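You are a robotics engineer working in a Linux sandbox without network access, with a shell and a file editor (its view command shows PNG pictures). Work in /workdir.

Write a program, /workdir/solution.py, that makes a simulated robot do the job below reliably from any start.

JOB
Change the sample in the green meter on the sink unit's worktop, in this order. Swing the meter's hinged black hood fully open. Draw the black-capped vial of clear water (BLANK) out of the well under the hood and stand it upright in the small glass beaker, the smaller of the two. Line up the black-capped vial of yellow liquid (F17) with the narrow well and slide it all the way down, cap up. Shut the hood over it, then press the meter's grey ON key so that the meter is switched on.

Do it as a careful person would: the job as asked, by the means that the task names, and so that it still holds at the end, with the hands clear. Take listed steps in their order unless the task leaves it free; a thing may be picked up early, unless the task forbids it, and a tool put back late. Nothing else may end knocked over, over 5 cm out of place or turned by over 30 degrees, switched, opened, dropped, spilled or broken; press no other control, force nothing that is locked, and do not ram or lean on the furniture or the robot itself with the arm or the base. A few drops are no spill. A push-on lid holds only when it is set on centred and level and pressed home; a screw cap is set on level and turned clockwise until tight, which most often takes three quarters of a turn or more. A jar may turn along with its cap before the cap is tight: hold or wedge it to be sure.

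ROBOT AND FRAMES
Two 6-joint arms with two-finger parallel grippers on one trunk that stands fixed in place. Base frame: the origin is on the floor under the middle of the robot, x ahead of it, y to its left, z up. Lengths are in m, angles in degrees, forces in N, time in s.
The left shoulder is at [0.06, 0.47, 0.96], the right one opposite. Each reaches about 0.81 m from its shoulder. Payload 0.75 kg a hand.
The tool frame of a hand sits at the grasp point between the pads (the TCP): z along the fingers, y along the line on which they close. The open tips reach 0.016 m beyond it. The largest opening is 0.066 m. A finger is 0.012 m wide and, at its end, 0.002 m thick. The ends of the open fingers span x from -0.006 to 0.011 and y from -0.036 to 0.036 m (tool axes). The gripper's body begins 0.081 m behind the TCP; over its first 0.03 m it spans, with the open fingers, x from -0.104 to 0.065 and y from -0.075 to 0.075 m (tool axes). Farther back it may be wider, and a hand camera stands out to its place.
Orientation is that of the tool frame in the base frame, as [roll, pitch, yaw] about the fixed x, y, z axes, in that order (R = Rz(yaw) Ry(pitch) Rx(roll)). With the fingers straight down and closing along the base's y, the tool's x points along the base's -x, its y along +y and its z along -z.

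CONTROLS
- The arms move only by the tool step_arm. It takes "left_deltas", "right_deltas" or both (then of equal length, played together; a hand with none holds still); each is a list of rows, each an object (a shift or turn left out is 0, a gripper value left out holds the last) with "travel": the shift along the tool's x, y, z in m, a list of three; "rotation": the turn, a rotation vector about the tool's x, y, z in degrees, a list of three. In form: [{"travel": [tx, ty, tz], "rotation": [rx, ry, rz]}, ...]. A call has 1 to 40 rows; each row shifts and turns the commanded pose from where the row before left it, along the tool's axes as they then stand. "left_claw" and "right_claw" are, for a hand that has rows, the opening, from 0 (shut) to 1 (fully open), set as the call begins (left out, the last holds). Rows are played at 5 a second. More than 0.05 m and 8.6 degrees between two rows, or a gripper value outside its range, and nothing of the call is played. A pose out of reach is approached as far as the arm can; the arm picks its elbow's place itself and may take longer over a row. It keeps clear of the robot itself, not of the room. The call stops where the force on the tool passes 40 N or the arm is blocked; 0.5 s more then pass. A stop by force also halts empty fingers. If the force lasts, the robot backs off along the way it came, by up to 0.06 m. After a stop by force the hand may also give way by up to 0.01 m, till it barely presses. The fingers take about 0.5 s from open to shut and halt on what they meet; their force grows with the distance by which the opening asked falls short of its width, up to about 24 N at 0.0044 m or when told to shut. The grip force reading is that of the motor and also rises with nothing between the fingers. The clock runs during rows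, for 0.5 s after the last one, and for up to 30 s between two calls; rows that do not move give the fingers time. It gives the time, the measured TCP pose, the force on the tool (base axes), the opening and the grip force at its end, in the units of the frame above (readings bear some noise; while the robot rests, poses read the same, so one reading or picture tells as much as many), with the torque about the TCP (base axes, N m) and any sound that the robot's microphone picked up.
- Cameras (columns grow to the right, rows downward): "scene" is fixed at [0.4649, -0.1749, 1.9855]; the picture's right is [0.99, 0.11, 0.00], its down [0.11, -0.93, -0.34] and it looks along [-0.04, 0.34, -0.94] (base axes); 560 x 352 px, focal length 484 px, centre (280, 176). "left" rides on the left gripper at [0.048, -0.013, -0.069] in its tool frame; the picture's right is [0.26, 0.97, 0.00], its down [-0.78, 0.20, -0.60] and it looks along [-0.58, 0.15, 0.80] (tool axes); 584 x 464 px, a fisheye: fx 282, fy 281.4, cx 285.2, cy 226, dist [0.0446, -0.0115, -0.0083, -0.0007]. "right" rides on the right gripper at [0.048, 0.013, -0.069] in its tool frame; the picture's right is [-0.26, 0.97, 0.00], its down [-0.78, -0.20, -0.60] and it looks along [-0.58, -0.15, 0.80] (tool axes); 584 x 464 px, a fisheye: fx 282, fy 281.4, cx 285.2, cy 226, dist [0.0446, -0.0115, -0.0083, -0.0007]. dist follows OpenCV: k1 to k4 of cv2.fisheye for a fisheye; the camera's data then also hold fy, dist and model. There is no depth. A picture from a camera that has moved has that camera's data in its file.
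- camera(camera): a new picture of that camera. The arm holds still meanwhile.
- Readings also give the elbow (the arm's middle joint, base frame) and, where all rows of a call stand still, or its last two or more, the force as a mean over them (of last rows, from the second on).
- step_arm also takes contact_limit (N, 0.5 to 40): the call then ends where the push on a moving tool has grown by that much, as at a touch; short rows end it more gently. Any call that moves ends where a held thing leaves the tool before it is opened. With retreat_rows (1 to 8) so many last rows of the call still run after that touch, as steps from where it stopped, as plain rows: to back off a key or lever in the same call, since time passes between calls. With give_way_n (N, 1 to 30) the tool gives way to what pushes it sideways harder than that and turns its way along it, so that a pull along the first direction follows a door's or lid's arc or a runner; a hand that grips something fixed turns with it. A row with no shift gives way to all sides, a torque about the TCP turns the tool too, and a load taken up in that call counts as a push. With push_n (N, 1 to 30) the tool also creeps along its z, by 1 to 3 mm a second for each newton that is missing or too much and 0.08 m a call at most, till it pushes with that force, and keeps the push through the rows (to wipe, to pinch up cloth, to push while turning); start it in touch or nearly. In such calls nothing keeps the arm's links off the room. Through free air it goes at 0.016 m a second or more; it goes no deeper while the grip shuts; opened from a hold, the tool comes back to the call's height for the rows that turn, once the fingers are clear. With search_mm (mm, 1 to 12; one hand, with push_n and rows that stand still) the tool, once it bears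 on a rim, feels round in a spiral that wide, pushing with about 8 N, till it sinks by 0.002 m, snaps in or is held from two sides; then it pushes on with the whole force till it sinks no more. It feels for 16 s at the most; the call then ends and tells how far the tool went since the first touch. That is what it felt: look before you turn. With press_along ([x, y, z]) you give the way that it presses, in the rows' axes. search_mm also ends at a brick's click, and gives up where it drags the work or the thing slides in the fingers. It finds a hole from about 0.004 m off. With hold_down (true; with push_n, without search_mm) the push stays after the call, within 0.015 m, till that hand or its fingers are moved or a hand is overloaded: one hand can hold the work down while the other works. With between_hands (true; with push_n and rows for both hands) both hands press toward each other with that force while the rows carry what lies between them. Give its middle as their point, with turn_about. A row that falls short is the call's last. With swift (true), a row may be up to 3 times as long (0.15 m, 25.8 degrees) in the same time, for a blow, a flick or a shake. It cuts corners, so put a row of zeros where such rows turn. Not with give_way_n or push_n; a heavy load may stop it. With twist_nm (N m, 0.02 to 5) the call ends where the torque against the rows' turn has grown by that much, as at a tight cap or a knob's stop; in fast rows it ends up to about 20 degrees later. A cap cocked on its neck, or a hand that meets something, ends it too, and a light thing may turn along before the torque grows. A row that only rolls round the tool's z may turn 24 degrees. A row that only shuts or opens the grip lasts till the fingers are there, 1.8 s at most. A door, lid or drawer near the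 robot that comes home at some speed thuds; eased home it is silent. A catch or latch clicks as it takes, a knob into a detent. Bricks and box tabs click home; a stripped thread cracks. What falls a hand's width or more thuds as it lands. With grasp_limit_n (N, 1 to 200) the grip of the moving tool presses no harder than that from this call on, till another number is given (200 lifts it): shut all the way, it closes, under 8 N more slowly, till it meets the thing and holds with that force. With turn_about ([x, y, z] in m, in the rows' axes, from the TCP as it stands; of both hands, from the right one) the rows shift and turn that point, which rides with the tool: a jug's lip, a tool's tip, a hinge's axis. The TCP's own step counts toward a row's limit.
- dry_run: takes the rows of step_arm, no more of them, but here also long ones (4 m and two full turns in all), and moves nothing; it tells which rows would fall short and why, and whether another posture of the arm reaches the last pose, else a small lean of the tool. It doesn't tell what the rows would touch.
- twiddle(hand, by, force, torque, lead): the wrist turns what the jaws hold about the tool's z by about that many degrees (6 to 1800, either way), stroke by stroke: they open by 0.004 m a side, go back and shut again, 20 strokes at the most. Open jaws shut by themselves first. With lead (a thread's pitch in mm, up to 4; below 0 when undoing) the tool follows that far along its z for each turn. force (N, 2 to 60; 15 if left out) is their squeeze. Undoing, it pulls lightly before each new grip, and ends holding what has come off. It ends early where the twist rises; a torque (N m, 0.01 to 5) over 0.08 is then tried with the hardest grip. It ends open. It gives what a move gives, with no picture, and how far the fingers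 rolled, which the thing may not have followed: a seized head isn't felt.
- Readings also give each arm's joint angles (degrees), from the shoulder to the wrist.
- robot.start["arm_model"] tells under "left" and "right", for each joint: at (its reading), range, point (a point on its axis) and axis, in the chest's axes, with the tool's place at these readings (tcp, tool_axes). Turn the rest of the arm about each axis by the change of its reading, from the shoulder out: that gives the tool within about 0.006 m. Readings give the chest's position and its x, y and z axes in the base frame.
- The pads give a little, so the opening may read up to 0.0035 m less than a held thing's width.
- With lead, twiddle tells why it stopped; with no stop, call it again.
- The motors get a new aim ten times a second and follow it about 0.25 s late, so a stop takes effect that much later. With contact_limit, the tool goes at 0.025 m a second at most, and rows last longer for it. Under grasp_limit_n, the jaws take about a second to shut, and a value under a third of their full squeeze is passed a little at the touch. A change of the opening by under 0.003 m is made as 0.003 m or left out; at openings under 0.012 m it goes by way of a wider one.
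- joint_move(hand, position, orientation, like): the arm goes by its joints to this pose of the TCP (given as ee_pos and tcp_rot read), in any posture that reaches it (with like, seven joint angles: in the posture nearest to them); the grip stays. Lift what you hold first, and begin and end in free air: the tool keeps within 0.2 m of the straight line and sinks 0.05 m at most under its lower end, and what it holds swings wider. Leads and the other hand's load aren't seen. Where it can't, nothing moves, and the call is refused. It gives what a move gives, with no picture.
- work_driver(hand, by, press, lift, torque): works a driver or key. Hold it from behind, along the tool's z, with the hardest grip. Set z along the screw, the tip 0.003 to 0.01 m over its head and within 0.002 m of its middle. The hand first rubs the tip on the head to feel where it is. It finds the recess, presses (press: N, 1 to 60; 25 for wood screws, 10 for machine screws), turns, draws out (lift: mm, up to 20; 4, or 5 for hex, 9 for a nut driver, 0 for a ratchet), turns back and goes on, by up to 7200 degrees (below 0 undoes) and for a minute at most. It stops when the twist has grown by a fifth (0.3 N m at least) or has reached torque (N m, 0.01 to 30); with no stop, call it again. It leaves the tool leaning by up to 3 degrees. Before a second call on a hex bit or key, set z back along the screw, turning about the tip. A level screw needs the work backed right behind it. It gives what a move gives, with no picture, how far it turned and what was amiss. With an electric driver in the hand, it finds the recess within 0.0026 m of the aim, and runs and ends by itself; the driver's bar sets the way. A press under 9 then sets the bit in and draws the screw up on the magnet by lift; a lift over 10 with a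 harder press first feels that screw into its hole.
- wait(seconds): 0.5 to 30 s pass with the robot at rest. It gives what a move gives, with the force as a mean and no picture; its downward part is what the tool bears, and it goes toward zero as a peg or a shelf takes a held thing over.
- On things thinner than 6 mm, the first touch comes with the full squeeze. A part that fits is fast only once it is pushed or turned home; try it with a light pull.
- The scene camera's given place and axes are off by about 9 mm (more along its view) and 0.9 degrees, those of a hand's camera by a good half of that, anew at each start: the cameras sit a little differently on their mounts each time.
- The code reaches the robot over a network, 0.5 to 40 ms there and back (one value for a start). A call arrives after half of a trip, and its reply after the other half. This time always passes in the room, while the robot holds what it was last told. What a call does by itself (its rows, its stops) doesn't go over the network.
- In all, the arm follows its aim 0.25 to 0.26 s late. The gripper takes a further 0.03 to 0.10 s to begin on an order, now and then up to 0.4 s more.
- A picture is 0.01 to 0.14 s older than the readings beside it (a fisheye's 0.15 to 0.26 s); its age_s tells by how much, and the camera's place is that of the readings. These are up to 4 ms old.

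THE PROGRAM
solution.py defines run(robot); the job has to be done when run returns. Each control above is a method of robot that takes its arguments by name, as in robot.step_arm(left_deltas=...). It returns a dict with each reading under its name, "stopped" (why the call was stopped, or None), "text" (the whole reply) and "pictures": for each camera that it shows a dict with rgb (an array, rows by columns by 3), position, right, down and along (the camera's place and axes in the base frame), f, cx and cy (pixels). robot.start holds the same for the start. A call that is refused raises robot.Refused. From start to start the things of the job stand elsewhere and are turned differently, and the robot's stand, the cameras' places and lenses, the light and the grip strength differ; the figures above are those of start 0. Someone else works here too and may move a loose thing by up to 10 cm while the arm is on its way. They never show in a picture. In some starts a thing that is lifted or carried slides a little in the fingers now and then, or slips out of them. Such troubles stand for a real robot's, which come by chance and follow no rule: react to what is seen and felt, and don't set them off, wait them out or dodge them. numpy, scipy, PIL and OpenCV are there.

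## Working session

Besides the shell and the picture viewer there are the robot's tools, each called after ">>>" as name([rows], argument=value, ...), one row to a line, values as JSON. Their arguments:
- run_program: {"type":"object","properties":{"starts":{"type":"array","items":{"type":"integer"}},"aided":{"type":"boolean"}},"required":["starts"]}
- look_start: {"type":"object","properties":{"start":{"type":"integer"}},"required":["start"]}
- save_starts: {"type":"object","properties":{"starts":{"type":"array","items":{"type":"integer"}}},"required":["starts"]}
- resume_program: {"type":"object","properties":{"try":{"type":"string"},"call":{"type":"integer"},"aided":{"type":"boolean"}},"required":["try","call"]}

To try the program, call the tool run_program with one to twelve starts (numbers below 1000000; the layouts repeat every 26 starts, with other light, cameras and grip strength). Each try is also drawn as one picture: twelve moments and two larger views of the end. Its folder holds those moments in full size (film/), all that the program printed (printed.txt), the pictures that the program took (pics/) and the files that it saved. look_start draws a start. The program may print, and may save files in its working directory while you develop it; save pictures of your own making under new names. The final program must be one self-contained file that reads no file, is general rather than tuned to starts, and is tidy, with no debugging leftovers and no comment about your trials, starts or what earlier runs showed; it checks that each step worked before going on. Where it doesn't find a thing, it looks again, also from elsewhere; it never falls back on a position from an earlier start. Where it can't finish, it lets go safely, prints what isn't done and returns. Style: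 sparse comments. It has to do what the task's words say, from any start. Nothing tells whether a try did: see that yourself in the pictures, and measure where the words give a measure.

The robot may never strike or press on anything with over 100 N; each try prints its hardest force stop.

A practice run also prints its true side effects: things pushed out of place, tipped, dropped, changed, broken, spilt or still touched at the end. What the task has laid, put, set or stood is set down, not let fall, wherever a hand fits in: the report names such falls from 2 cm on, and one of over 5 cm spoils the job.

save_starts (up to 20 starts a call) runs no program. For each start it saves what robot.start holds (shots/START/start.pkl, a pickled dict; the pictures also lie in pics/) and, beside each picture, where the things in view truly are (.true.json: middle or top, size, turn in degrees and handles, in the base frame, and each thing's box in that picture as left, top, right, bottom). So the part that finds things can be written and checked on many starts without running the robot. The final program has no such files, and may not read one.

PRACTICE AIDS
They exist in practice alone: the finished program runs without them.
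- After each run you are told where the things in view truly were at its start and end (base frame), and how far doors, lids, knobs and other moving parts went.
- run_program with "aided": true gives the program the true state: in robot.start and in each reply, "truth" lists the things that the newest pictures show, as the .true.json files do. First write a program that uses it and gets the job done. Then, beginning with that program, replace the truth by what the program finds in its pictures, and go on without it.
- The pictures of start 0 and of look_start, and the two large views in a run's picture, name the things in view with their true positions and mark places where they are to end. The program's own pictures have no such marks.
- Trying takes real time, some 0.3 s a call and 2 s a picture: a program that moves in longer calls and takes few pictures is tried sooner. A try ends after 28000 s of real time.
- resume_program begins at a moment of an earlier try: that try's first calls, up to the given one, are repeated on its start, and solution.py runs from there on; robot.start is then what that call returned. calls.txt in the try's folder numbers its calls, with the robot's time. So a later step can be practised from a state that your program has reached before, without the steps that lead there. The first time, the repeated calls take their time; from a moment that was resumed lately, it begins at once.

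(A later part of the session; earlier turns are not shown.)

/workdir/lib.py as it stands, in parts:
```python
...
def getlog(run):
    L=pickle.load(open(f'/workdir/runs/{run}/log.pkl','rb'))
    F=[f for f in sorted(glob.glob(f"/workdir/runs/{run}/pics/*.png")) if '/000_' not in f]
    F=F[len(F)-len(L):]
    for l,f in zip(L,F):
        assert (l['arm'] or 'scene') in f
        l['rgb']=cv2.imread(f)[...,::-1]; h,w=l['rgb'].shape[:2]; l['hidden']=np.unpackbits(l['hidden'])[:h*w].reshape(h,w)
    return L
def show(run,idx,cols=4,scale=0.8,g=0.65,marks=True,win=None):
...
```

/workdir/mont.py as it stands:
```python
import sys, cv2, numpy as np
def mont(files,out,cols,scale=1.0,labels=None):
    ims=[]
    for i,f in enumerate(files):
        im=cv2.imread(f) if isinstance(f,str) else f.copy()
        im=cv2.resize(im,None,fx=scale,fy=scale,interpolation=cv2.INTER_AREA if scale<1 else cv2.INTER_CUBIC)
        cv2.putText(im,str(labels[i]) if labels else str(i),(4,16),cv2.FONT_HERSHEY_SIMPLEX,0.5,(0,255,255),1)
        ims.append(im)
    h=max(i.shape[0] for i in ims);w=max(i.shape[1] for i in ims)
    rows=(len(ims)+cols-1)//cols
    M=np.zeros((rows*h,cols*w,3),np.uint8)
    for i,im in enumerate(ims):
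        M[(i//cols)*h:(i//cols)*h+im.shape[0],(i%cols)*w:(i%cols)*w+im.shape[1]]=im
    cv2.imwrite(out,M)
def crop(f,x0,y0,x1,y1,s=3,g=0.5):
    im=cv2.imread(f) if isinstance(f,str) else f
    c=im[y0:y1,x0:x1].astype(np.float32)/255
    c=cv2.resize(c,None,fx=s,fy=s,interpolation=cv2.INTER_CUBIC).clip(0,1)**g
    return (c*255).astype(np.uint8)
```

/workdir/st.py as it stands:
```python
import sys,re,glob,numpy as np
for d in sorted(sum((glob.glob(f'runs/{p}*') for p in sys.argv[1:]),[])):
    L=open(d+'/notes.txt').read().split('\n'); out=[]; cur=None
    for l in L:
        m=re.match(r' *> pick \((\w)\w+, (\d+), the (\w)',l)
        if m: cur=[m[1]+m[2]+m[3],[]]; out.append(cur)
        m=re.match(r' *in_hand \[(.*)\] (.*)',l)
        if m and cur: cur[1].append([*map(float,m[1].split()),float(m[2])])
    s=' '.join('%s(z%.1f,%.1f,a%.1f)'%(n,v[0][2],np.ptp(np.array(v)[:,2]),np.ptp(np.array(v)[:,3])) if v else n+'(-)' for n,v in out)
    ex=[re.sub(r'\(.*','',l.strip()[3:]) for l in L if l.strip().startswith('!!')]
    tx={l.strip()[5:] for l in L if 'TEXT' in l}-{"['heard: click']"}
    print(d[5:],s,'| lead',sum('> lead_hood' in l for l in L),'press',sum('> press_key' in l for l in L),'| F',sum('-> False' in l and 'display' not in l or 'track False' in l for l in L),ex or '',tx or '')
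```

>>> run_program(starts=[208,209,211,212,215,217,218,219,221,222])

```text
start 208: the program ran to its end; ended at 180 s after 122 calls; force stops 0; side effects: none; picture: runs/019_start208/film.png
truly, at the start (base frame, m): meter hood middle [0.555, 0.2, 0.99], turned to -0.0 degrees (shut 0.0, open 100.0); small beaker middle [0.429, 0.056, 0.946], turned -159.0 degrees; sample vial middle [0.537, 0.05, 0.945], turned 90.0 degrees; meter well top [0.557, 0.2, 0.922], turned 0.0 degrees; meter power key middle [0.422, 0.22, 0.963], slid to -0.0 (shut 0.0, open 0.002); meter read key middle [0.422, 0.18, 0.963], slid to -0.0 (shut 0.0, open 0.002); sponge middle [0.4, -0.25, 0.926]; turbidity meter middle [0.504, 0.2, 0.936], turned 0.0 degrees; vial cap middle [0.537, 0.05, 0.977], turned 90.0 degrees
truly, at the end (base frame, m): meter hood middle [0.555, 0.2, 0.99], turned to -0.0 degrees (shut 0.0, open 100.0); sample vial middle [0.429, 0.054, 0.948], turned 70.0 degrees; small beaker middle [0.429, 0.056, 0.946], turned -159.0 degrees; meter power key middle [0.422, 0.221, 0.963], slid to -0.0 (shut 0.0, open 0.002); sponge middle [0.4, -0.25, 0.926]; meter read key middle [0.422, 0.181, 0.963], slid to -0.0 (shut 0.0, open 0.002); turbidity meter middle [0.505, 0.2, 0.936], turned 0.0 degrees; dish cloth middle [0.534, 0.653, 0.851], its own corners [[0.665, 0.529, 0.851], [0.662, 0.767, 0.853], [0.419, 0.768, 0.851], [0.422, 0.531, 0.852]], 100% lying open; tap spout middle [0.75, -0.602, 1.182], turned to 0.0 degrees (shut 0.0, open 60.0)
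truly, parts that move: meter hood turns from 0 (shut) to 100 (open) degrees: -0 at the start, -0 to 100 on the way, -0 at the end; meter power key slides from 0 (shut) to 2 (open) mm: -0 at the start, -0 to 2 on the way, -0 at the end; meter read key slides from 0 (shut) to 2 (open) mm: -0 at the start, -0 to -0 on the way, -0 at the end; tap spout turns from 0 (shut) to 60 (open) degrees: 0 at the start, 0 to 0 on the way, 0 at the end; top sink unit drawer slides from 0 (shut) to 475 (open) mm: 0 at the start, 0 to 0 on the way, 0 at the end; second sink unit drawer slides from 0 (shut) to 475 (open) mm: 0 at the start, 0 to 0 on the way, 0 at the end

start 209: the program ran to its end; ended at 254 s after 161 calls; force stops 0; side effects: sample beaker was pushed out of place; sample beaker is still touched; picture: runs/019_start209/film.png
truly, at the start (base frame, m): meter hood middle [0.481, 0.3, 0.99], turned to -0.0 degrees (shut 0.0, open 100.0); small beaker middle [0.338, 0.051, 0.946], turned 11.0 degrees; sample vial middle [0.463, 0.15, 0.945], turned 90.0 degrees; meter power key middle [0.348, 0.32, 0.963], slid to -0.0 (shut 0.0, open 0.002); meter read key middle [0.348, 0.28, 0.963], slid to -0.0 (shut 0.0, open 0.002); turbidity meter middle [0.43, 0.3, 0.936], turned 0.0 degrees; vial cap middle [0.463, 0.15, 0.977], turned 90.0 degrees; sponge middle [0.4, -0.15, 0.926]
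truly, at the end (base frame, m): meter hood middle [0.568, 0.301, 1.01], turned to 100.0 degrees (shut 0.0, open 100.0); sample vial middle [0.353, 0.473, 1.108], turned 68.0 degrees; small beaker middle [0.362, 0.477, 1.11], turned 70.0 degrees; sample vial middle [0.463, 0.15, 0.945], turned 90.0 degrees; meter well top [0.494, 0.303, 0.922], turned -1.0 degrees; meter power key middle [0.359, 0.326, 0.963], slid to -0.0 (shut 0.0, open 0.002); vial cap middle [0.341, 0.472, 1.138], turned 68.0 degrees; meter read key middle [0.359, 0.286, 0.963], slid to -0.0 (shut 0.0, open 0.002); turbidity meter middle [0.441, 0.304, 0.936], turned -1.0 degrees; vial cap middle [0.463, 0.15, 0.977], turned 90.0 degrees; tap spout middle [0.75, -0.502, 1.182], turned to 0.0 degrees (shut 0.0, open 60.0); sponge middle [0.4, -0.15, 0.926]; dish cloth middle [0.534, 0.753, 0.851], its own corners [[0.665, 0.629, 0.851], [0.662, 0.867, 0.853], [0.419, 0.868, 0.851], [0.422, 0.631, 0.852]], 100% lying open
truly, parts that move: meter hood turns from 0 (shut) to 100 (open) degrees: -0 at the start, -0 to 100 on the way, 100 at the end; meter power key slides from 0 (shut) to 2 (open) mm: -0 at the start, -0 to -0 on the way, -0 at the end; meter read key slides from 0 (shut) to 2 (open) mm: -0 at the start, -0 to -0 on the way, -0 at the end; tap spout turns from 0 (shut) to 60 (open) degrees: 0 at the start, 0 to 0 on the way, 0 at the end; second sink unit drawer slides from 0 (shut) to 475 (open) mm: 0 at the start, 0 to 0 on the way, 0 at the end; top sink unit drawer slides from 0 (shut) to 475 (open) mm: 0 at the start, 0 to 0 on the way, 0 at the end; tap lever turns from 0 (shut) to 40 (open) degrees: -0 at the start, -0 to -0 on the way, -0 at the end
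Stopped: the small beaker is not to be found. Not done: stand the BLANK vial in the beaker, slide the F17 vial into the well, shut the hood, switch the meter on.

start 211: the program ran to its end; ended at 213 s after 133 calls; force stops 0; side effects: none; picture: runs/019_start211/film.png
truly, at the start (base frame, m): meter hood middle [0.518, 0.088, 0.99], turned to -0.0 degrees (shut 0.0, open 100.0); small beaker middle [0.392, -0.089, 0.946], turned 76.0 degrees; sample vial middle [0.5, -0.062, 0.945], turned 90.0 degrees; meter power key middle [0.385, 0.108, 0.963], slid to -0.0 (shut 0.0, open 0.002); meter read key middle [0.385, 0.068, 0.963], slid to -0.0 (shut 0.0, open 0.002); vial cap middle [0.5, -0.062, 0.977], turned 90.0 degrees; sponge middle [0.4, -0.25, 0.926]; turbidity meter middle [0.467, 0.088, 0.936], turned 0.0 degrees; dish cloth middle [0.534, 0.653, 0.851], its own corners [[0.665, 0.529, 0.851], [0.662, 0.767, 0.853], [0.419, 0.768, 0.851], [0.422, 0.531, 0.852]], 100% lying open
truly, at the end (base frame, m): meter hood middle [0.518, 0.088, 0.99], turned to 0.0 degrees (shut 0.0, open 100.0); sample vial middle [0.394, -0.088, 0.948], turned 70.0 degrees; small beaker middle [0.392, -0.089, 0.946], turned 76.0 degrees; meter power key middle [0.385, 0.109, 0.963], slid to -0.0 (shut 0.0, open 0.002); sponge middle [0.4, -0.25, 0.926]; dish cloth middle [0.534, 0.653, 0.851], its own corners [[0.665, 0.529, 0.851], [0.662, 0.767, 0.853], [0.419, 0.768, 0.851], [0.422, 0.531, 0.852]], 100% lying open; waste jug middle [0.66, -0.263, 0.982], turned 100.0 degrees; vial cap middle [0.394, -0.088, 0.98], turned 70.0 degrees; tap spout middle [0.75, -0.602, 1.182], turned to 0.0 degrees (shut 0.0, open 60.0); meter read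 key middle [0.385, 0.069, 0.963], slid to -0.0 (shut 0.0, open 0.002)
truly, parts that move: meter hood turns from 0 (shut) to 100 (open) degrees: -0 at the start, -0 to 100 on the way, 0 at the end; meter power key slides from 0 (shut) to 2 (open) mm: -0 at the start, -0 to 2 on the way, -0 at the end; meter read key slides from 0 (shut) to 2 (open) mm: -0 at the start, -0 to -0 on the way, -0 at the end; tap spout turns from 0 (shut) to 60 (open) degrees: 0 at the start, 0 to 0 on the way, 0 at the end; top sink unit drawer slides from 0 (shut) to 475 (open) mm: 0 at the start, 0 to 0 on the way, 0 at the end; second sink unit drawer slides from 0 (shut) to 475 (open) mm: 0 at the start, 0 to 0 on the way, 0 at the end

start 212: the program ran to its end; ended at 184 s after 125 calls; force stops 0; side effects: none; picture: runs/019_start212/film.png
truly, at the start (base frame, m): meter hood middle [0.487, 0.2, 0.99], turned to -0.0 degrees (shut 0.0, open 100.0); small beaker middle [0.352, -0.007, 0.946], turned 119.0 degrees; sample vial middle [0.469, 0.05, 0.945], turned 90.0 degrees; meter well top [0.489, 0.2, 0.922], turned 0.0 degrees; meter power key middle [0.354, 0.22, 0.963], slid to -0.0 (shut 0.0, open 0.002); meter read key middle [0.354, 0.18, 0.963], slid to -0.0 (shut 0.0, open 0.002); turbidity meter middle [0.436, 0.2, 0.936], turned 0.0 degrees; vial cap middle [0.469, 0.05, 0.977], turned 90.0 degrees; sponge middle [0.4, -0.25, 0.926]
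truly, at the end (base frame, m): meter hood middle [0.487, 0.2, 0.99], turned to -0.0 degrees (shut 0.0, open 100.0); sample vial middle [0.354, -0.007, 0.948], turned 75.0 degrees; small beaker middle [0.353, -0.006, 0.946], turned 118.0 degrees; meter power key middle [0.354, 0.22, 0.963], slid to -0.0 (shut 0.0, open 0.002); sponge middle [0.4, -0.25, 0.926]; meter read key middle [0.354, 0.18, 0.963], slid to -0.0 (shut 0.0, open 0.002); turbidity meter middle [0.437, 0.2, 0.936], turned 0.0 degrees; dish cloth middle [0.534, 0.653, 0.851], its own corners [[0.665, 0.529, 0.851], [0.662, 0.767, 0.853], [0.419, 0.768, 0.851], [0.422, 0.531, 0.852]], 100% lying open; tap spout middle [0.75, -0.602, 1.182], turned to 0.0 degrees (shut 0.0, open 60.0); waste jug middle [0.629, -0.15, 0.982], turned 100.0 degrees
truly, parts that move: meter hood turns from 0 (shut) to 100 (open) degrees: -0 at the start, -0 to 100 on the way, -0 at the end; meter power key slides from 0 (shut) to 2 (open) mm: -0 at the start, -0 to 2 on the way, -0 at the end; meter read key slides from 0 (shut) to 2 (open) mm: -0 at the start, -0 to -0 on the way, -0 at the end; tap spout turns from 0 (shut) to 60 (open) degrees: 0 at the start, 0 to 0 on the way, 0 at the end; top sink unit drawer slides from 0 (shut) to 475 (open) mm: 0 at the start, 0 to 0 on the way, 0 at the end; second sink unit drawer slides from 0 (shut) to 475 (open) mm: 0 at the start, 0 to 0 on the way, 0 at the end

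start 215: the program ran to its end; ended at 246 s after 164 calls; force stops 0; side effects: none; picture: runs/019_start215/film.png
truly, at the start (base frame, m): meter hood middle [0.518, 0.057, 0.99], turned to -0.0 degrees (shut 0.0, open 100.0); small beaker middle [0.344, -0.114, 0.946], turned 167.0 degrees; sample vial middle [0.5, -0.093, 0.945], turned 90.0 degrees; meter power key middle [0.385, 0.077, 0.963], slid to -0.0 (shut 0.0, open 0.002); meter read key middle [0.385, 0.037, 0.963], slid to -0.0 (shut 0.0, open 0.002); vial cap middle [0.5, -0.093, 0.977], turned 90.0 degrees; turbidity meter middle [0.467, 0.057, 0.936], turned 0.0 degrees; sponge middle [0.4, -0.3, 0.926]
truly, at the end (base frame, m): meter hood middle [0.52, 0.057, 0.991], turned to 1.2 degrees (shut 0.0, open 100.0); sample vial middle [0.344, -0.113, 0.948], turned 79.0 degrees; small beaker middle [0.345, -0.113, 0.946], turned 167.0 degrees; meter power key middle [0.387, 0.079, 0.963], slid to -0.0 (shut 0.0, open 0.002); sponge middle [0.4, -0.3, 0.926]; dish cloth middle [0.534, 0.603, 0.851], its own corners [[0.665, 0.479, 0.851], [0.662, 0.717, 0.853], [0.418, 0.718, 0.851], [0.422, 0.481, 0.852]], 100% lying open; vial cap middle [0.344, -0.113, 0.98], turned 79.0 degrees; waste jug middle [0.661, -0.292, 0.982], turned 100.0 degrees; tap spout middle [0.75, -0.652, 1.182], turned to 0.0 degrees (shut 0.0, open 60.0)
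truly, parts that move: meter hood turns from 0 (shut) to 100 (open) degrees: -0 at the start, -0 to 100 on the way, 1.2 at the end; meter power key slides from 0 (shut) to 2 (open) mm: -0 at the start, -0 to 2 on the way, -0 at the end; meter read key slides from 0 (shut) to 2 (open) mm: -0 at the start, -0 to -0 on the way, -0 at the end; top sink unit drawer slides from 0 (shut) to 475 (open) mm: 0 at the start, 0 to 0 on the way, 0 at the end; tap spout turns from 0 (shut) to 60 (open) degrees: 0 at the start, 0 to 0 on the way, 0 at the end; second sink unit drawer slides from 0 (shut) to 475 (open) mm: 0 at the start, 0 to 0 on the way, 0 at the end

start 217: the program ran to its end; ended at 182 s after 122 calls; force stops 0; side effects: none; picture: runs/019_start217/film.png
truly, at the start (base frame, m): meter hood middle [0.518, 0.192, 0.99], turned to -0.0 degrees (shut 0.0, open 100.0); small beaker middle [0.571, 0.049, 0.946], turned -163.0 degrees; sample vial middle [0.5, 0.042, 0.945], turned 90.0 degrees; meter well top [0.52, 0.192, 0.922], turned 0.0 degrees; meter power key middle [0.385, 0.212, 0.963], slid to -0.0 (shut 0.0, open 0.002); meter read key middle [0.385, 0.172, 0.963], slid to -0.0 (shut 0.0, open 0.002); turbidity meter middle [0.467, 0.192, 0.936], turned 0.0 degrees; sponge middle [0.4, -0.3, 0.926]; vial cap middle [0.5, 0.042, 0.977], turned 90.0 degrees
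truly, at the end (base frame, m): meter hood middle [0.517, 0.192, 0.99], turned to -0.0 degrees (shut 0.0, open 100.0); sample vial middle [0.572, 0.046, 0.948], turned 93.0 degrees; small beaker middle [0.571, 0.049, 0.946], turned -163.0 degrees; meter power key middle [0.385, 0.212, 0.963], slid to -0.0 (shut 0.0, open 0.002); sponge middle [0.4, -0.3, 0.926]; meter read key middle [0.385, 0.172, 0.963], slid to -0.0 (shut 0.0, open 0.002); turbidity meter middle [0.467, 0.192, 0.936], turned 0.0 degrees; dish cloth middle [0.534, 0.603, 0.851], its own corners [[0.665, 0.479, 0.851], [0.662, 0.717, 0.853], [0.419, 0.718, 0.851], [0.422, 0.481, 0.852]], 100% lying open; tap spout middle [0.75, -0.652, 1.182], turned to 0.0 degrees (shut 0.0, open 60.0)
truly, parts that move: meter hood turns from 0 (shut) to 100 (open) degrees: -0 at the start, -0 to 100 on the way, -0 at the end; meter power key slides from 0 (shut) to 2 (open) mm: -0 at the start, -0 to 2 on the way, -0 at the end; meter read key slides from 0 (shut) to 2 (open) mm: -0 at the start, -0 to -0 on the way, -0 at the end; tap spout turns from 0 (shut) to 60 (open) degrees: 0 at the start, 0 to 0 on the way, 0 at the end; top sink unit drawer slides from 0 (shut) to 475 (open) mm: 0 at the start, 0 to 0 on the way, 0 at the end; second sink unit drawer slides from 0 (shut) to 475 (open) mm: 0 at the start, 0 to 0 on the way, 0 at the end

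start 218: the program ran to its end; ended at 184 s after 122 calls; force stops 0; side effects: none; picture: runs/019_start218/film.png
truly, at the start (base frame, m): meter hood middle [0.568, 0.217, 0.99], turned to -0.0 degrees (shut 0.0, open 100.0); small beaker middle [0.388, -0.004, 0.946], turned 46.0 degrees; sample vial middle [0.55, 0.067, 0.945], turned 90.0 degrees; meter power key middle [0.435, 0.237, 0.963], slid to -0.0 (shut 0.0, open 0.002); meter read key middle [0.435, 0.197, 0.963], slid to -0.0 (shut 0.0, open 0.002); turbidity meter middle [0.517, 0.217, 0.936], turned 0.0 degrees; vial cap middle [0.55, 0.067, 0.977], turned 90.0 degrees; sponge middle [0.45, -0.15, 0.926]
truly, at the end (base frame, m): meter hood middle [0.568, 0.217, 0.99], turned to 0.0 degrees (shut 0.0, open 100.0); sample vial middle [0.389, -0.005, 0.948], turned 61.0 degrees; small beaker middle [0.388, -0.004, 0.946], turned 46.0 degrees; meter power key middle [0.435, 0.237, 0.963], slid to -0.0 (shut 0.0, open 0.002); meter read key middle [0.435, 0.197, 0.963], slid to -0.0 (shut 0.0, open 0.002); turbidity meter middle [0.518, 0.217, 0.936], turned 0.0 degrees; sponge middle [0.45, -0.15, 0.926]; tap spout middle [0.8, -0.502, 1.182], turned to 0.0 degrees (shut 0.0, open 60.0)
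truly, parts that move: meter hood turns from 0 (shut) to 100 (open) degrees: -0 at the start, -0 to 100 on the way, 0 at the end; meter power key slides from 0 (shut) to 2 (open) mm: -0 at the start, -0 to 2 on the way, -0 at the end; meter read key slides from 0 (shut) to 2 (open) mm: -0 at the start, -0 to -0 on the way, -0 at the end; tap spout turns from 0 (shut) to 60 (open) degrees: 0 at the start, 0 to 0 on the way, 0 at the end; top sink unit drawer slides from 0 (shut) to 475 (open) mm: 0 at the start, 0 to 0 on the way, 0 at the end; second sink unit drawer slides from 0 (shut) to 475 (open) mm: 0 at the start, 0 to 0 on the way, 0 at the end

start 219: the program ran to its end; ended at 246 s after 156 calls; force stops 0; side effects: none; picture: runs/019_start219/film.png
truly, at the start (base frame, m): meter hood middle [0.518, 0.109, 0.99], turned to -0.0 degrees (shut 0.0, open 100.0); small beaker middle [0.422, -0.158, 0.946], turned 26.0 degrees; meter power key middle [0.385, 0.129, 0.963], slid to -0.0 (shut 0.0, open 0.002); sponge middle [0.4, -0.3, 0.926]; dish cloth middle [0.534, 0.603, 0.851], its own corners [[0.665, 0.479, 0.851], [0.662, 0.717, 0.853], [0.419, 0.718, 0.851], [0.422, 0.481, 0.852]], 100% lying open
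truly, at the end (base frame, m): meter hood middle [0.518, 0.109, 0.991], turned to 0.2 degrees (shut 0.0, open 100.0); sample vial middle [0.425, -0.154, 0.948], turned 62.0 degrees; small beaker middle [0.422, -0.157, 0.946], turned 25.0 degrees; meter power key middle [0.386, 0.13, 0.963], slid to -0.0 (shut 0.0, open 0.002); sponge middle [0.4, -0.3, 0.926]; vial cap middle [0.425, -0.154, 0.98], turned 62.0 degrees; dish cloth middle [0.534, 0.603, 0.851], its own corners [[0.665, 0.479, 0.851], [0.662, 0.717, 0.853], [0.419, 0.718, 0.851], [0.422, 0.481, 0.852]], 100% lying open; meter read key middle [0.385, 0.09, 0.963], slid to -0.0 (shut 0.0, open 0.002); waste jug middle [0.66, -0.242, 0.982], turned 100.0 degrees; turbidity meter middle [0.468, 0.11, 0.936], turned 0.0 degrees; tap spout middle [0.75, -0.652, 1.182], turned to 0.0 degrees (shut 0.0, open 60.0)
truly, parts that move: meter hood turns from 0 (shut) to 100 (open) degrees: -0 at the start, -0 to 100 on the way, 0.2 at the end; meter power key slides from 0 (shut) to 2 (open) mm: -0 at the start, -0 to 2 on the way, -0 at the end; meter read key slides from 0 (shut) to 2 (open) mm: -0 at the start, -0 to -0 on the way, -0 at the end; tap spout turns from 0 (shut) to 60 (open) degrees: 0 at the start, 0 to 0 on the way, 0 at the end; top sink unit drawer slides from 0 (shut) to 475 (open) mm: 0 at the start, 0 to 0 on the way, 0 at the end; second sink unit drawer slides from 0 (shut) to 475 (open) mm: 0 at the start, 0 to 0 on the way, 0 at the end

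start 221: the program ran to its end; ended at 180 s after 122 calls; force stops 0; side effects: none; picture: runs/019_start221/film.png
truly, at the start (base frame, m): meter hood middle [0.447, 0.25, 0.99], turned to -0.0 degrees (shut 0.0, open 100.0); small beaker middle [0.374, 0.08, 0.946], turned -88.0 degrees; sample vial middle [0.429, 0.1, 0.945], turned 90.0 degrees; meter power key middle [0.314, 0.27, 0.963], slid to -0.0 (shut 0.0, open 0.002); meter read key middle [0.314, 0.23, 0.963], slid to -0.0 (shut 0.0, open 0.002); turbidity meter middle [0.396, 0.25, 0.936], turned 0.0 degrees; vial cap middle [0.429, 0.1, 0.977], turned 90.0 degrees; sponge middle [0.4, -0.2, 0.926]
truly, at the end (base frame, m): meter hood middle [0.447, 0.251, 0.99], turned to -0.0 degrees (shut 0.0, open 100.0); sample vial middle [0.376, 0.076, 0.948], turned 68.0 degrees; small beaker middle [0.374, 0.08, 0.946], turned -88.0 degrees; meter power key middle [0.315, 0.271, 0.963], slid to -0.0 (shut 0.0, open 0.002); meter read key middle [0.315, 0.231, 0.963], slid to -0.0 (shut 0.0, open 0.002); turbidity meter middle [0.397, 0.251, 0.936], turned 0.0 degrees; sponge middle [0.4, -0.2, 0.926]; tap spout middle [0.75, -0.552, 1.182], turned to 0.0 degrees (shut 0.0, open 60.0); dish cloth middle [0.534, 0.703, 0.851], its own corners [[0.665, 0.579, 0.851], [0.662, 0.817, 0.853], [0.419, 0.818, 0.851], [0.422, 0.581, 0.852]], 100% lying open; vial cap middle [0.376, 0.076, 0.98], turned 68.0 degrees; jar lid middle [0.749, 0.42, 0.966], turned 90.0 degrees; dry yeast jar middle [0.749, 0.42, 0.94], turned 90.0 degrees
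truly, parts that move: meter hood turns from 0 (shut) to 100 (open) degrees: -0 at the start, -0 to 100 on the way, -0 at the end; meter power key slides from 0 (shut) to 2 (open) mm: -0 at the start, -0 to 2 on the way, -0 at the end; meter read key slides from 0 (shut) to 2 (open) mm: -0 at the start, -0 to -0 on the way, -0 at the end; tap spout turns from 0 (shut) to 60 (open) degrees: 0 at the start, 0 to 0 on the way, 0 at the end; top sink unit drawer slides from 0 (shut) to 475 (open) mm: 0 at the start, 0 to 0 on the way, 0 at the end; second sink unit drawer slides from 0 (shut) to 475 (open) mm: 0 at the start, 0 to 0 on the way, 0 at the end

start 222: the program ran to its end; ended at 185 s after 126 calls; force stops 0; side effects: none; picture: runs/019_start222/film.png
truly, at the start (base frame, m): meter hood middle [0.455, 0.2, 0.99], turned to -0.0 degrees (shut 0.0, open 100.0); small beaker middle [0.355, -0.019, 0.946], turned -82.0 degrees; sample vial middle [0.437, 0.05, 0.945], turned 90.0 degrees; meter power key middle [0.322, 0.22, 0.963], slid to -0.0 (shut 0.0, open 0.002); meter read key middle [0.322, 0.18, 0.963], slid to -0.0 (shut 0.0, open 0.002); turbidity meter middle [0.404, 0.2, 0.936], turned 0.0 degrees; vial cap middle [0.437, 0.05, 0.977], turned 90.0 degrees; sponge middle [0.4, -0.25, 0.926]
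truly, at the end (base frame, m): meter hood middle [0.455, 0.2, 0.99], turned to -0.0 degrees (shut 0.0, open 100.0); sample vial middle [0.354, -0.023, 0.948], turned 78.0 degrees; small beaker middle [0.354, -0.019, 0.946], turned -81.0 degrees; meter power key middle [0.322, 0.22, 0.963], slid to -0.0 (shut 0.0, open 0.002); sponge middle [0.4, -0.25, 0.926]; meter read key middle [0.322, 0.18, 0.963], slid to -0.0 (shut 0.0, open 0.002); turbidity meter middle [0.405, 0.2, 0.936], turned 0.0 degrees; dish cloth middle [0.534, 0.653, 0.851], its own corners [[0.665, 0.529, 0.851], [0.662, 0.767, 0.853], [0.419, 0.768, 0.851], [0.422, 0.531, 0.852]], 100% lying open; tap spout middle [0.75, -0.602, 1.182], turned to 0.0 degrees (shut 0.0, open 60.0); waste jug middle [0.597, -0.15, 0.982], turned 100.0 degrees
truly, parts that move: meter hood turns from 0 (shut) to 100 (open) degrees: -0 at the start, -0 to 100 on the way, -0 at the end; meter power key slides from 0 (shut) to 2 (open) mm: -0 at the start, -0 to 2 on the way, -0 at the end; meter read key slides from 0 (shut) to 2 (open) mm: -0 at the start, -0 to -0 on the way, -0 at the end; tap spout turns from 0 (shut) to 60 (open) degrees: 0 at the start, 0 to 0 on the way, 0 at the end; top sink unit drawer slides from 0 (shut) to 475 (open) mm: 0 at the start, 0 to 0 on the way, 0 at the end; second sink unit drawer slides from 0 (shut) to 475 (open) mm: 0 at the start, 0 to 0 on the way, 0 at the end
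```

```bash
cd /workdir && python st.py 019; awk '/> bring/{c++} c>=1' runs/019_start209/notes.txt | grep -v "^ *true\|^ *fit\|see_meter\|track True" | sed 's/ dq .*//' | cut -c1-140 | head -120
```

```text
019_start208 l30B(z64.0,0.0,a0.4) l40F(z68.1,0.4,a0.8) | lead 2 press 1 | F 3  
019_start209 l30B(z67.2,0.0,a0.0) | lead 2 press 0 | F 88 ['locate Again', 'locate Again', 'locate Again', 'locate Again', 'search Trouble', 'bring Trouble'] 
019_start211 l45B(z67.0,0.1,a1.0) l55F(z66.9,0.1,a0.4) | lead 2 press 1 | F 6  {"['heard: thud']"}
019_start212 l30B(z66.8,0.2,a0.3) l35F(z69.5,0.2,a0.6) | lead 2 press 1 | F 1  
019_start215 l45B(z67.7,0.6,a3.0) r35F(z68.2,0.2,a0.3) l45F(z67.8,0.4,a1.1) | lead 2 press 1 | F 1  
019_start217 l45B(z67.7,0.0,a0.2) l40F(z68.3,0.1,a0.2) | lead 2 press 1 | F 4  
019_start218 l35B(z67.6,0.6,a0.9) l45F(z67.9,0.2,a0.5) | lead 2 press 1 | F 3  {"['heard: thud']"}
019_start219 l35B(z67.7,0.1,a0.2) r35B(z66.3,0.6,a1.6) l50F(z68.8,0.1,a0.6) | lead 2 press 1 | F 0  
019_start221 l30B(z68.3,0.3,a0.2) l25F(z67.9,0.7,a0.7) | lead 2 press 1 | F 3  
019_start222 l35B(z67.4,0.4,a0.8) l30F(z68.3,0.2,a0.7) | lead 2 press 1 | F 3  {"['heard: thud']"}
> bring (the BLANK vial, beaker)  #52
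  > refresh ()  #52
    pic 15 None
      confirm -> True small beaker worktop [351.6  49.1 904. ]
    see -> True small beaker worktop [351.6  49.1 904. ]
      confirm -> True F17 vial worktop [476.8 147.5 904. ]
    see -> True F17 vial worktop [476.8 147.5 904. ]
  plan -> (left, 30, (beaker, None)) BLANK vial well None
  > locate (left, the small beaker)  #53
    mv l 11 [ 321.2   73.2 1100.2] miss [ 2.49  0.69  0.88 -0.13 -0.36 -0.17] F [-8.4, 12.9, -6.8] op 0.0497 
      pic 16 left
    track False meter [455.24 303.04 904.11  -1.64] hood 99.9
      confirm -> True small beaker worktop [351.5  47.4 904.6]
    see -> True small beaker worktop [351.5  47.4 904.6]
  > view_meter (left)  #55
    mv l 11 [ 438.1  317.4 1086.1] miss [-0.09 -2.06  0.2  -0.08  0.06 -0.33] F [-9.6, 3.8, -5.5] op 0.0497 
      pic 17 left
  plan -> (left, 30, (beaker, None)) BLANK vial well None
  > pick (left, 30, the BLANK vial)  #57
    grip (0.042,) 0.0416 0.1
    mv l 4 [ 483.3  310.9 1037.6] miss [-2.09  0.06 -1.36  0.01  0.23 -0.06] F [2.1, -0.8, 7.3] op 0.0416 
    pic 18 left
    mv l 4 [ 496.4  305.6 1013.4] miss [-0.29 -0.06  0.76 -0.1   0.22  0.03] F [-13.5, 4.1, -3.4] op 0.0416 
    pic 19 left
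    mv l 4 [506.8 301.7 994.4] miss [-0.44  0.48 -0.02 -0.19 -0.01  0.14] F [2.0, -2.6, 6.5] op 0.0416 
    grip (0, 20) 0.0254 17.5
    mv l 9 [ 506.9  302.7 1067. ] miss [ 0.52 -0.26  0.09  0.09 -0.04  0.04] F [0.3, -0.1, -9.4] op 0.0254 
      pic 20 left
    in_hand [ 0.2 -0.8 67.2] 30.8
  > refresh ()  #66
    pic 21 None
      confirm -> True small beaker worktop [351.8  48.6 904. ]
    see -> True small beaker worktop [351.8  48.6 904. ]
      confirm -> True F17 vial worktop [476.7 147.  904. ]
    see -> True F17 vial worktop [476.7 147.  904. ]
  plan -> (left, 30, (beaker, None)) BLANK vial in_hand [ 0.2 -0.8 67.2] 30.8
  > put (left, the BLANK vial, (beaker, None))  #67
      pic 22 left
    in_hand [ 0.2 -0.8 67.2] 30.8
    mv l 25 [ 302.5   11.5 1067.3] miss [ 0.45 -0.31  4.21 -0.22 -0.1   0.05] F [6.7, -14.3, 6.3] op 0.0254 
      pic 23 left
    in_hand [ 0.2 -0.8 67.2] 30.8
    confirm -> True small beaker worktop [351.2  46.5 904.1]
    mv l 5 [ 351.8   44.5 1066.8] miss [-0.13 -0.72 -3.5   0.05  0.04  0.03] F [9.8, -18.2, 5.7] op 0.0254 
      pic 24 left
    in_hand [ 0.2 -0.8 67.2] 30.8
    confirm -> True small beaker worktop [352.1  46.1 902.3]
    mv l 2 [ 352.6   44.  1056. ] miss [-0.61 -0.19  1.79 -0.12 -0.06  0.07] F [9.9, -14.4, 5.9] op 0.0254 
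      pic 25 left
    in_hand [ 0.2 -0.8 67.2] 30.8
    confirm -> True small beaker worktop [352.3  46.4 902.3]
    mv l 2 [ 352.9   44.4 1054. ] miss [-0.23 -1.25 -3.57  0.36  0.31  0.04] F [0.8, -4.9, 6.9] op 0.0254 
    mv l 1 [ 352.9   44.4 1054. ] miss [-0.09 -0.45 -3.67  0.4   0.42 -0.1 ] F [3.6, -7.2, -4.6] op 0.0254 
    mv l 1 [ 352.9   44.4 1054. ] miss [ 0.37 -0.11 -0.51  0.06  0.02 -0.  ] F [6.4, -9.3, -1.1] op 0.0254 
      pic 26 left
    in_hand [ 0.2 -0.8 67.2] 30.8
    confirm -> True small beaker worktop [352.2  46.3 902.6]
    mv l 4 [ 352.7   44.2 1044.3] miss [ 0.53  0.09  3.51 -0.2  -0.14 -0.05] F [10.7, -15.6, 5.9] op 0.0254 
      pic 27 left
    in_hand [ 0.2 -0.8 67.2] 30.8
    mv l 3 [ 352.7   44.2 1040.3] miss [ 0.16  0.43  1.8  -0.16 -0.22 -0.06] F [0.9, -2.5, 5.9] op 0.0254 
      pic 28 left
    in_hand [ 0.2 -0.8 67.2] 30.8
    mv l 8 [352.7  44.2 988.6] miss [ 0.08  0.18  1.21 -0.3  -0.14  0.25] F [1.1, -2.0, 6.8] op 0.0254 
      pic 29 left
    in_hand [ 0.2 -0.8 67.2] 30.8
    mv l 3 [352.7  44.2 982.6] miss [ 1.14 -0.98  2.13 -0.3  -0.15  0.28] F [0.7, -1.6, 6.1] op 0.0252 
      pic 30 left
    in_hand [ 0.2 -0.8 67.2] 30.8
    grip (0.031,) 0.0294 0.0
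    mv l 4 [ 353.2   44.1 1004.1] miss [ 0.45  0.08  1.16 -0.01 -0.19 -0.12] F [1.3, 0.9, -10.4] op 0.0294 
    mv l 4 [ 346.3   54.9 1026.6] miss [ 0.11  0.3  -2.52  0.34  0.21 -0.  ] F [6.1, -7.0, -5.5] op 0.0295 
    pic 31 left
      confirm -> False BLANK vial lost [354.8  42.1 907.9]
        confirm -> False BLANK vial lost [354.8  42.1 907.9]
        confirm -> False BLANK vial lost [354.8  42.1 907.9]
      see -> False BLANK vial lost [354.8  42.1 907.9]
    whereabouts -> False BLANK vial lost [354.8  42.1 907.9]
  > recover (the BLANK vial)  #90
    mv l 3 [ 346.1   54.5 1054.3] miss [ 0.67 -0.8   2.06 -0.27 -0.26 -0.06] F [1.2, -0.5, -10.7] op 0.0296 
    grip (0.066,) 0.0307 0.0
    mv l 3 [ 332.1   75.  1084.1] miss [-0.98  0.94  1.29  0.02 -0.29  0.05] F [-11.9, 15.7, -11.3] op 0.0308 
      pic 32 left
    track False meter [455.09 302.64 904.08  -1.66] hood 99.9
      confirm -> False BLANK vial lost [354.8  42.1 907.9]
      see -> False BLANK vial lost [354.8  42.1 907.9]
    whereabouts -> False BLANK vial lost [354.8  42.1 907.9]
    mv l 5 [ 282.5   76.5 1124.1] miss [-0.24 -2.31 -1.74  0.    0.29 -0.19] F [8.8, -17.5, 6.8] op 0.0309 
      pic 33 left
      confirm -> False BLANK vial lost [354.8  42.1 907.9]
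      see -> False BLANK vial lost [354.8  42.1 907.9]
    whereabouts -> False BLANK vial lost [354.8  42.1 907.9]
    mv l 8 [ 348.4  121.9 1124.1] miss [ 1.52  0.86  0.15 -0.04 -0.38  0.07] F [-11.7, 10.4, -10.9] op 0.0311 
      pic 34 left
    track False meter [455.29 302.54 903.93  -1.66] hood 99.9
      confirm -> False BLANK vial lost [354.8  42.1 907.9]
      see -> False BLANK vial lost [354.8  42.1 907.9]
    whereabouts -> False BLANK vial lost [354.8  42.1 907.9]
    > search (the BLANK vial)  #99
      mv l 10 [ 360.1  470.  1149.9] miss [-1.4  -0.71  0.85  0.38  0.02 -0.09] F [9.2, -2.0, 7.2] op 0.0315 
      > refresh ()  #100
        pic 35 None
        see -> False small beaker worktop [352.2  46.3 902.6]
        see -> False small beaker worktop [352.2  46.3 902.6]
          confirm -> True F17 vial worktop [476.8 146.8 903.9]
        see -> True F17 vial worktop [476.8 146.8 903.9]
        confirm -> True BLANK vial worktop [ 289.2 -344.4  904. ]
      see -> True BLANK vial worktop [ 289.2 -344.4  904. ]
  > refresh ()  #101
    pic 36 None
    see -> False small beaker worktop [352.2  46.3 902.6]
    see -> False small beaker worktop [352.2  46.3 902.6]
      confirm -> True F17 vial worktop [476.6 146.8 903.9]
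    see -> True F17 vial worktop [476.6 146.8 903.9]
      confirm -> True BLANK vial worktop [ 288.6 -344.6  904. ]
    see -> True BLANK vial worktop [ 288.6 -344.6  904. ]
  plan -> (right, 35, (beaker, None)) BLANK vial worktop [ 289.2 -344.4  904. ]
  > calibrate (right)  #102
    mv r 2 [ 363.  -469.5 1142.5] miss [-1.7 -0.7  1.9 -0.  -0.5 -0.2] F [-8.0, -2.2, -9.6] op 0.066 
    pic 37 right
```

```bash
cd /workdir && awk '/> bring/{exit} {print}' runs/019_start209/notes.txt | grep -v "see_meter\|hood_plan\|^ *pic\|confirm\|see ->" | sed 's/ rest .*//; s/ err .*//; s/ F \[.*//' | cut -c1-170 | head -60; python -c "
from lib import *
L=getlog('019_start209')
show('019_start209',[1,2,3,4,20,30],3,0.75)"
```

```text
> survey ()  #0
  > refresh ()  #2
        fit pic0 [52, 18, 20, 20, 4, 8, 9] [52, 18, 20, 20, 7, 21, 9] 0.89 sur 2 x [-19.62  -6.04   3.68   3.4  -17.94  -7.72   1.99]
      track True meter [432.18 290.98 909.63   0.48] hood 0.0
      fit pic0 [24] [24] 1.00 x [-0.04 -0.04 -0.09  0.    0.    0.  ]
      fit pic0 [17] [24] 0.71 x [ 0.18 -0.2  -0.12 -0.   -0.   -0.  ]
> swing_hood (1.745)  #3
  > calibrate (left)  #3
    mv l 2 [ 361.9  469.2 1144.2] miss [-0.    0.5  -0.3  -0.07 -0.1   0.03]
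    fit pic1 [48, 51] [57, 55] 0.88 x [ 6.6  -0.8  -9.13  2.02 -2.23  9.36]
    mv l 4 [ 361.9  469.2 1144.2] miss [-1.   -1.4   1.9   0.1  -0.28 -0.23]
    fit pic2 [48, 51] [57, 55] 0.88 x [ 6.6  -0.79 -9.14  2.27 -2.1   9.37]
    mv l 5 [ 361.9  469.2 1144.2] miss [ 0.4   0.9  -0.2   0.07  0.03  0.25]
    fit pic3 [48, 51] [57, 55] 0.88 x [ 6.6  -0.77 -9.14  2.19 -2.2   9.64]
    mv l 9 [ 361.9  469.2 1144.2] miss [-0.5   0.1  -1.4  -0.1   0.04  0.13]
    fit pic4 [48, 51] [57, 55] 0.88 x [ 6.6  -0.74 -9.22  2.47 -1.86  9.81]
    mv l 6 [ 361.9  469.2 1144.2] miss [ 1.8   1.6  -1.    0.33  0.59  0.18]
    fit pic5 [48, 52] [57, 55] 0.89 x [ 6.67 -0.73 -9.26  2.29 -2.36 10.03]
  > view_meter (left, -0.03, 0.17)  #13
    mv l 7 [ 366.7  309.3 1131.6] miss [-0.35 -0.99  1.27 -0.22  0.    0.11]
        fit pic6 [2, 12, 0, 7, 1, 11, 0] [90, 47, 19, 19, 20, 64, 0] 0.13 sur 5 x [ -5.04  12.96   9.73 -79.82 -21.94  -5.98  -1.19]
        fit pic6 [81, 49, 19, 19, 18, 42, 0] [81, 49, 19, 19, 18, 64, 0] 0.91 sur 4 x [ -6.6  -15.63   9.96 -68.15 -28.15  66.47  -1.11]
      track True meter [441.04 301.1  910.17  -0.12] hood 0.0 dq [-0.62 -0.91 -0.58  1.94 -1.74  3.04]
  > view_meter (left, 0.02, 0.12)  #15
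    mv l 4 [ 424.2  316.6 1082.2] miss [ 0.67  1.57 -0.07  0.02  0.2  -0.03]
        fit pic7 [71, 52, 0, 0, 29, 60, 0] [71, 52, 0, 0, 30, 90, 0] 0.87 sur 2 x [-1.53  0.43 -1.45  1.52 -0.85  0.32  0.25]
      track True meter [443.94 301.37 908.24  -0.11] hood 0.0 dq [-0.78 -0.66 -0.25  1.88 -2.32  2.89]
  > view_meter (left) {'hood': True} #17
    mv l 3 [ 427.   316.7 1090.2] miss [-1.02 -0.33  0.22 -0.03  0.05  0.01]
        fit pic8 [78, 65, 2, 0, 27, 58, 0] [78, 65, 2, 0, 28, 86, 0] 0.89 sur 1 x [ 0.6  -0.27  0.09 -0.6  -1.93  0.    2.23]
      track True meter [442.66 301.28 907.24  -0.16] hood 0.1 dq [-0.69 -0.91  0.25  1.87 -2.66  2.94]
  > lead_hood (left, 1.789, (0, 50, 50))  #19
    grip (0.05,) 0.0501 0.0
    mv l 6 [ 411.2  301.4 1034.1] miss [-1.04 -0.8  -1.17 -0.23  0.28 -0.11]
      fit pic9 [74, 91, 0, 17, 25, 48, 0] [74, 91, 0, 17, 25, 90, 0] 0.86 sur 8 x [-1.91 -2.64 -2.57 -3.14  6.29 -3.83 -3.74]
    track True meter [444.23 300.72 906.23  -0.23] hood 0.1 dq [-0.63 -0.69  0.46  1.95 -3.24  3.01]
    mv l 4 [ 435.7  300.7 1017.1] miss [ 0.76  0.33  0.81 -0.12  0.01 -0.19]
      fit pic10 [65, 78, 0, 0, 27, 60, 0] [66, 78, 0, 0, 29, 96, 0] 0.86 sur 3 x [ 0.01 -0.23 -1.08  3.22  1.29 -1.25  0.7 ]
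    track True meter [445.24 300.15 906.04  -0.26] hood 0.1 dq [-0.61 -0.39  0.26  1.91 -3.23  2.96]
    mv l 3 [ 446.5  300.1 1010. ] miss [-1.2  -0.33  2.1  -0.1  -0.09 -0.29]
    mv l 1 [ 446.5  300.1 1010. ] miss [-0.78 -0.43  2.2  -0.29 -0.05 -0.02]
    mv l 1 [ 446.5  300.1 1010. ] miss [-0.53 -0.41  2.24 -0.25 -0.23 -0.04]
    mv l 1 [ 446.5  300.1 1010. ] miss [-0.43 -0.51  2.34 -0.25 -0.23 -0.04]
    mv l 1 [ 446.5  300.1 1010. ] miss [-0.26 -0.4   2.29 -0.07 -0.35 -0.11]
    mv l 1 [ 446.5  300.1 1010. ] miss [-0.24 -0.41  2.31  0.   -0.27 -0.14]
    grip (0, 6, 3) 0.0399 4.1
    mv l 29 [ 577.8  299.6 1059.5] miss [ 1.15 -2.36 -2.14 -0.23  0.28 -0.1 ]
    mv l 6 [ 587.2  299.5 1053.9] miss [-0.57 -2.29  0.83 -0.1   0.13 -0.13]
    grip (0.05,) 0.0499 0.1
    mv l 3 [ 587.   301.  1069.8] miss [-0.5   2.46 -4.1   0.25  0.51  0.31]
    mv l 2 [ 571.3  303.2 1078.7] miss [-0.56  1.2  -1.28  0.17 -0.18 -0.02]
  > view_meter (left) {'hood': True} #36
    mv l 6 [ 428.3  315.5 1088. ] miss [ 1.72  1.25  0.57 -0.    0.06 -0.02]
        fit pic11 [90, 64, 4, 0, 56, 38, 13] [91, 64, 4, 0, 63, 57, 13] 0.91 sur 5 x [-4.73 -3.03  2.43  0.21  0.35 24.18 -7.52]
      track True meter [447.96 302.95 905.25  -1.57] hood 49.6 dq [-0.62 -0.62  0.47  1.91 -3.23  2.97]
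  > lead_hood (left, 1.798, (0, 50, 50))  #38
    grip (0.05,) 0.0498 0.1
    mv l 6 [ 478.7  302.1 1092.9] miss [-1.26  1.53  0.81  0.29  0.29 -0.01]
      fit pic12 [26, 0, 0, 0, 29, 55, 20] [26, 0, 0, 0, 35, 83, 21] 0.79 sur 9 x [-0.52 -1.89 -3.15 -3.44  3.42 -1.1  -1.12]
    track True meter [447.84 302.46 904.88  -1.47] hood 49.6 dq [-0.46 -0.51  0.57  1.96 -3.31  3.18]
```

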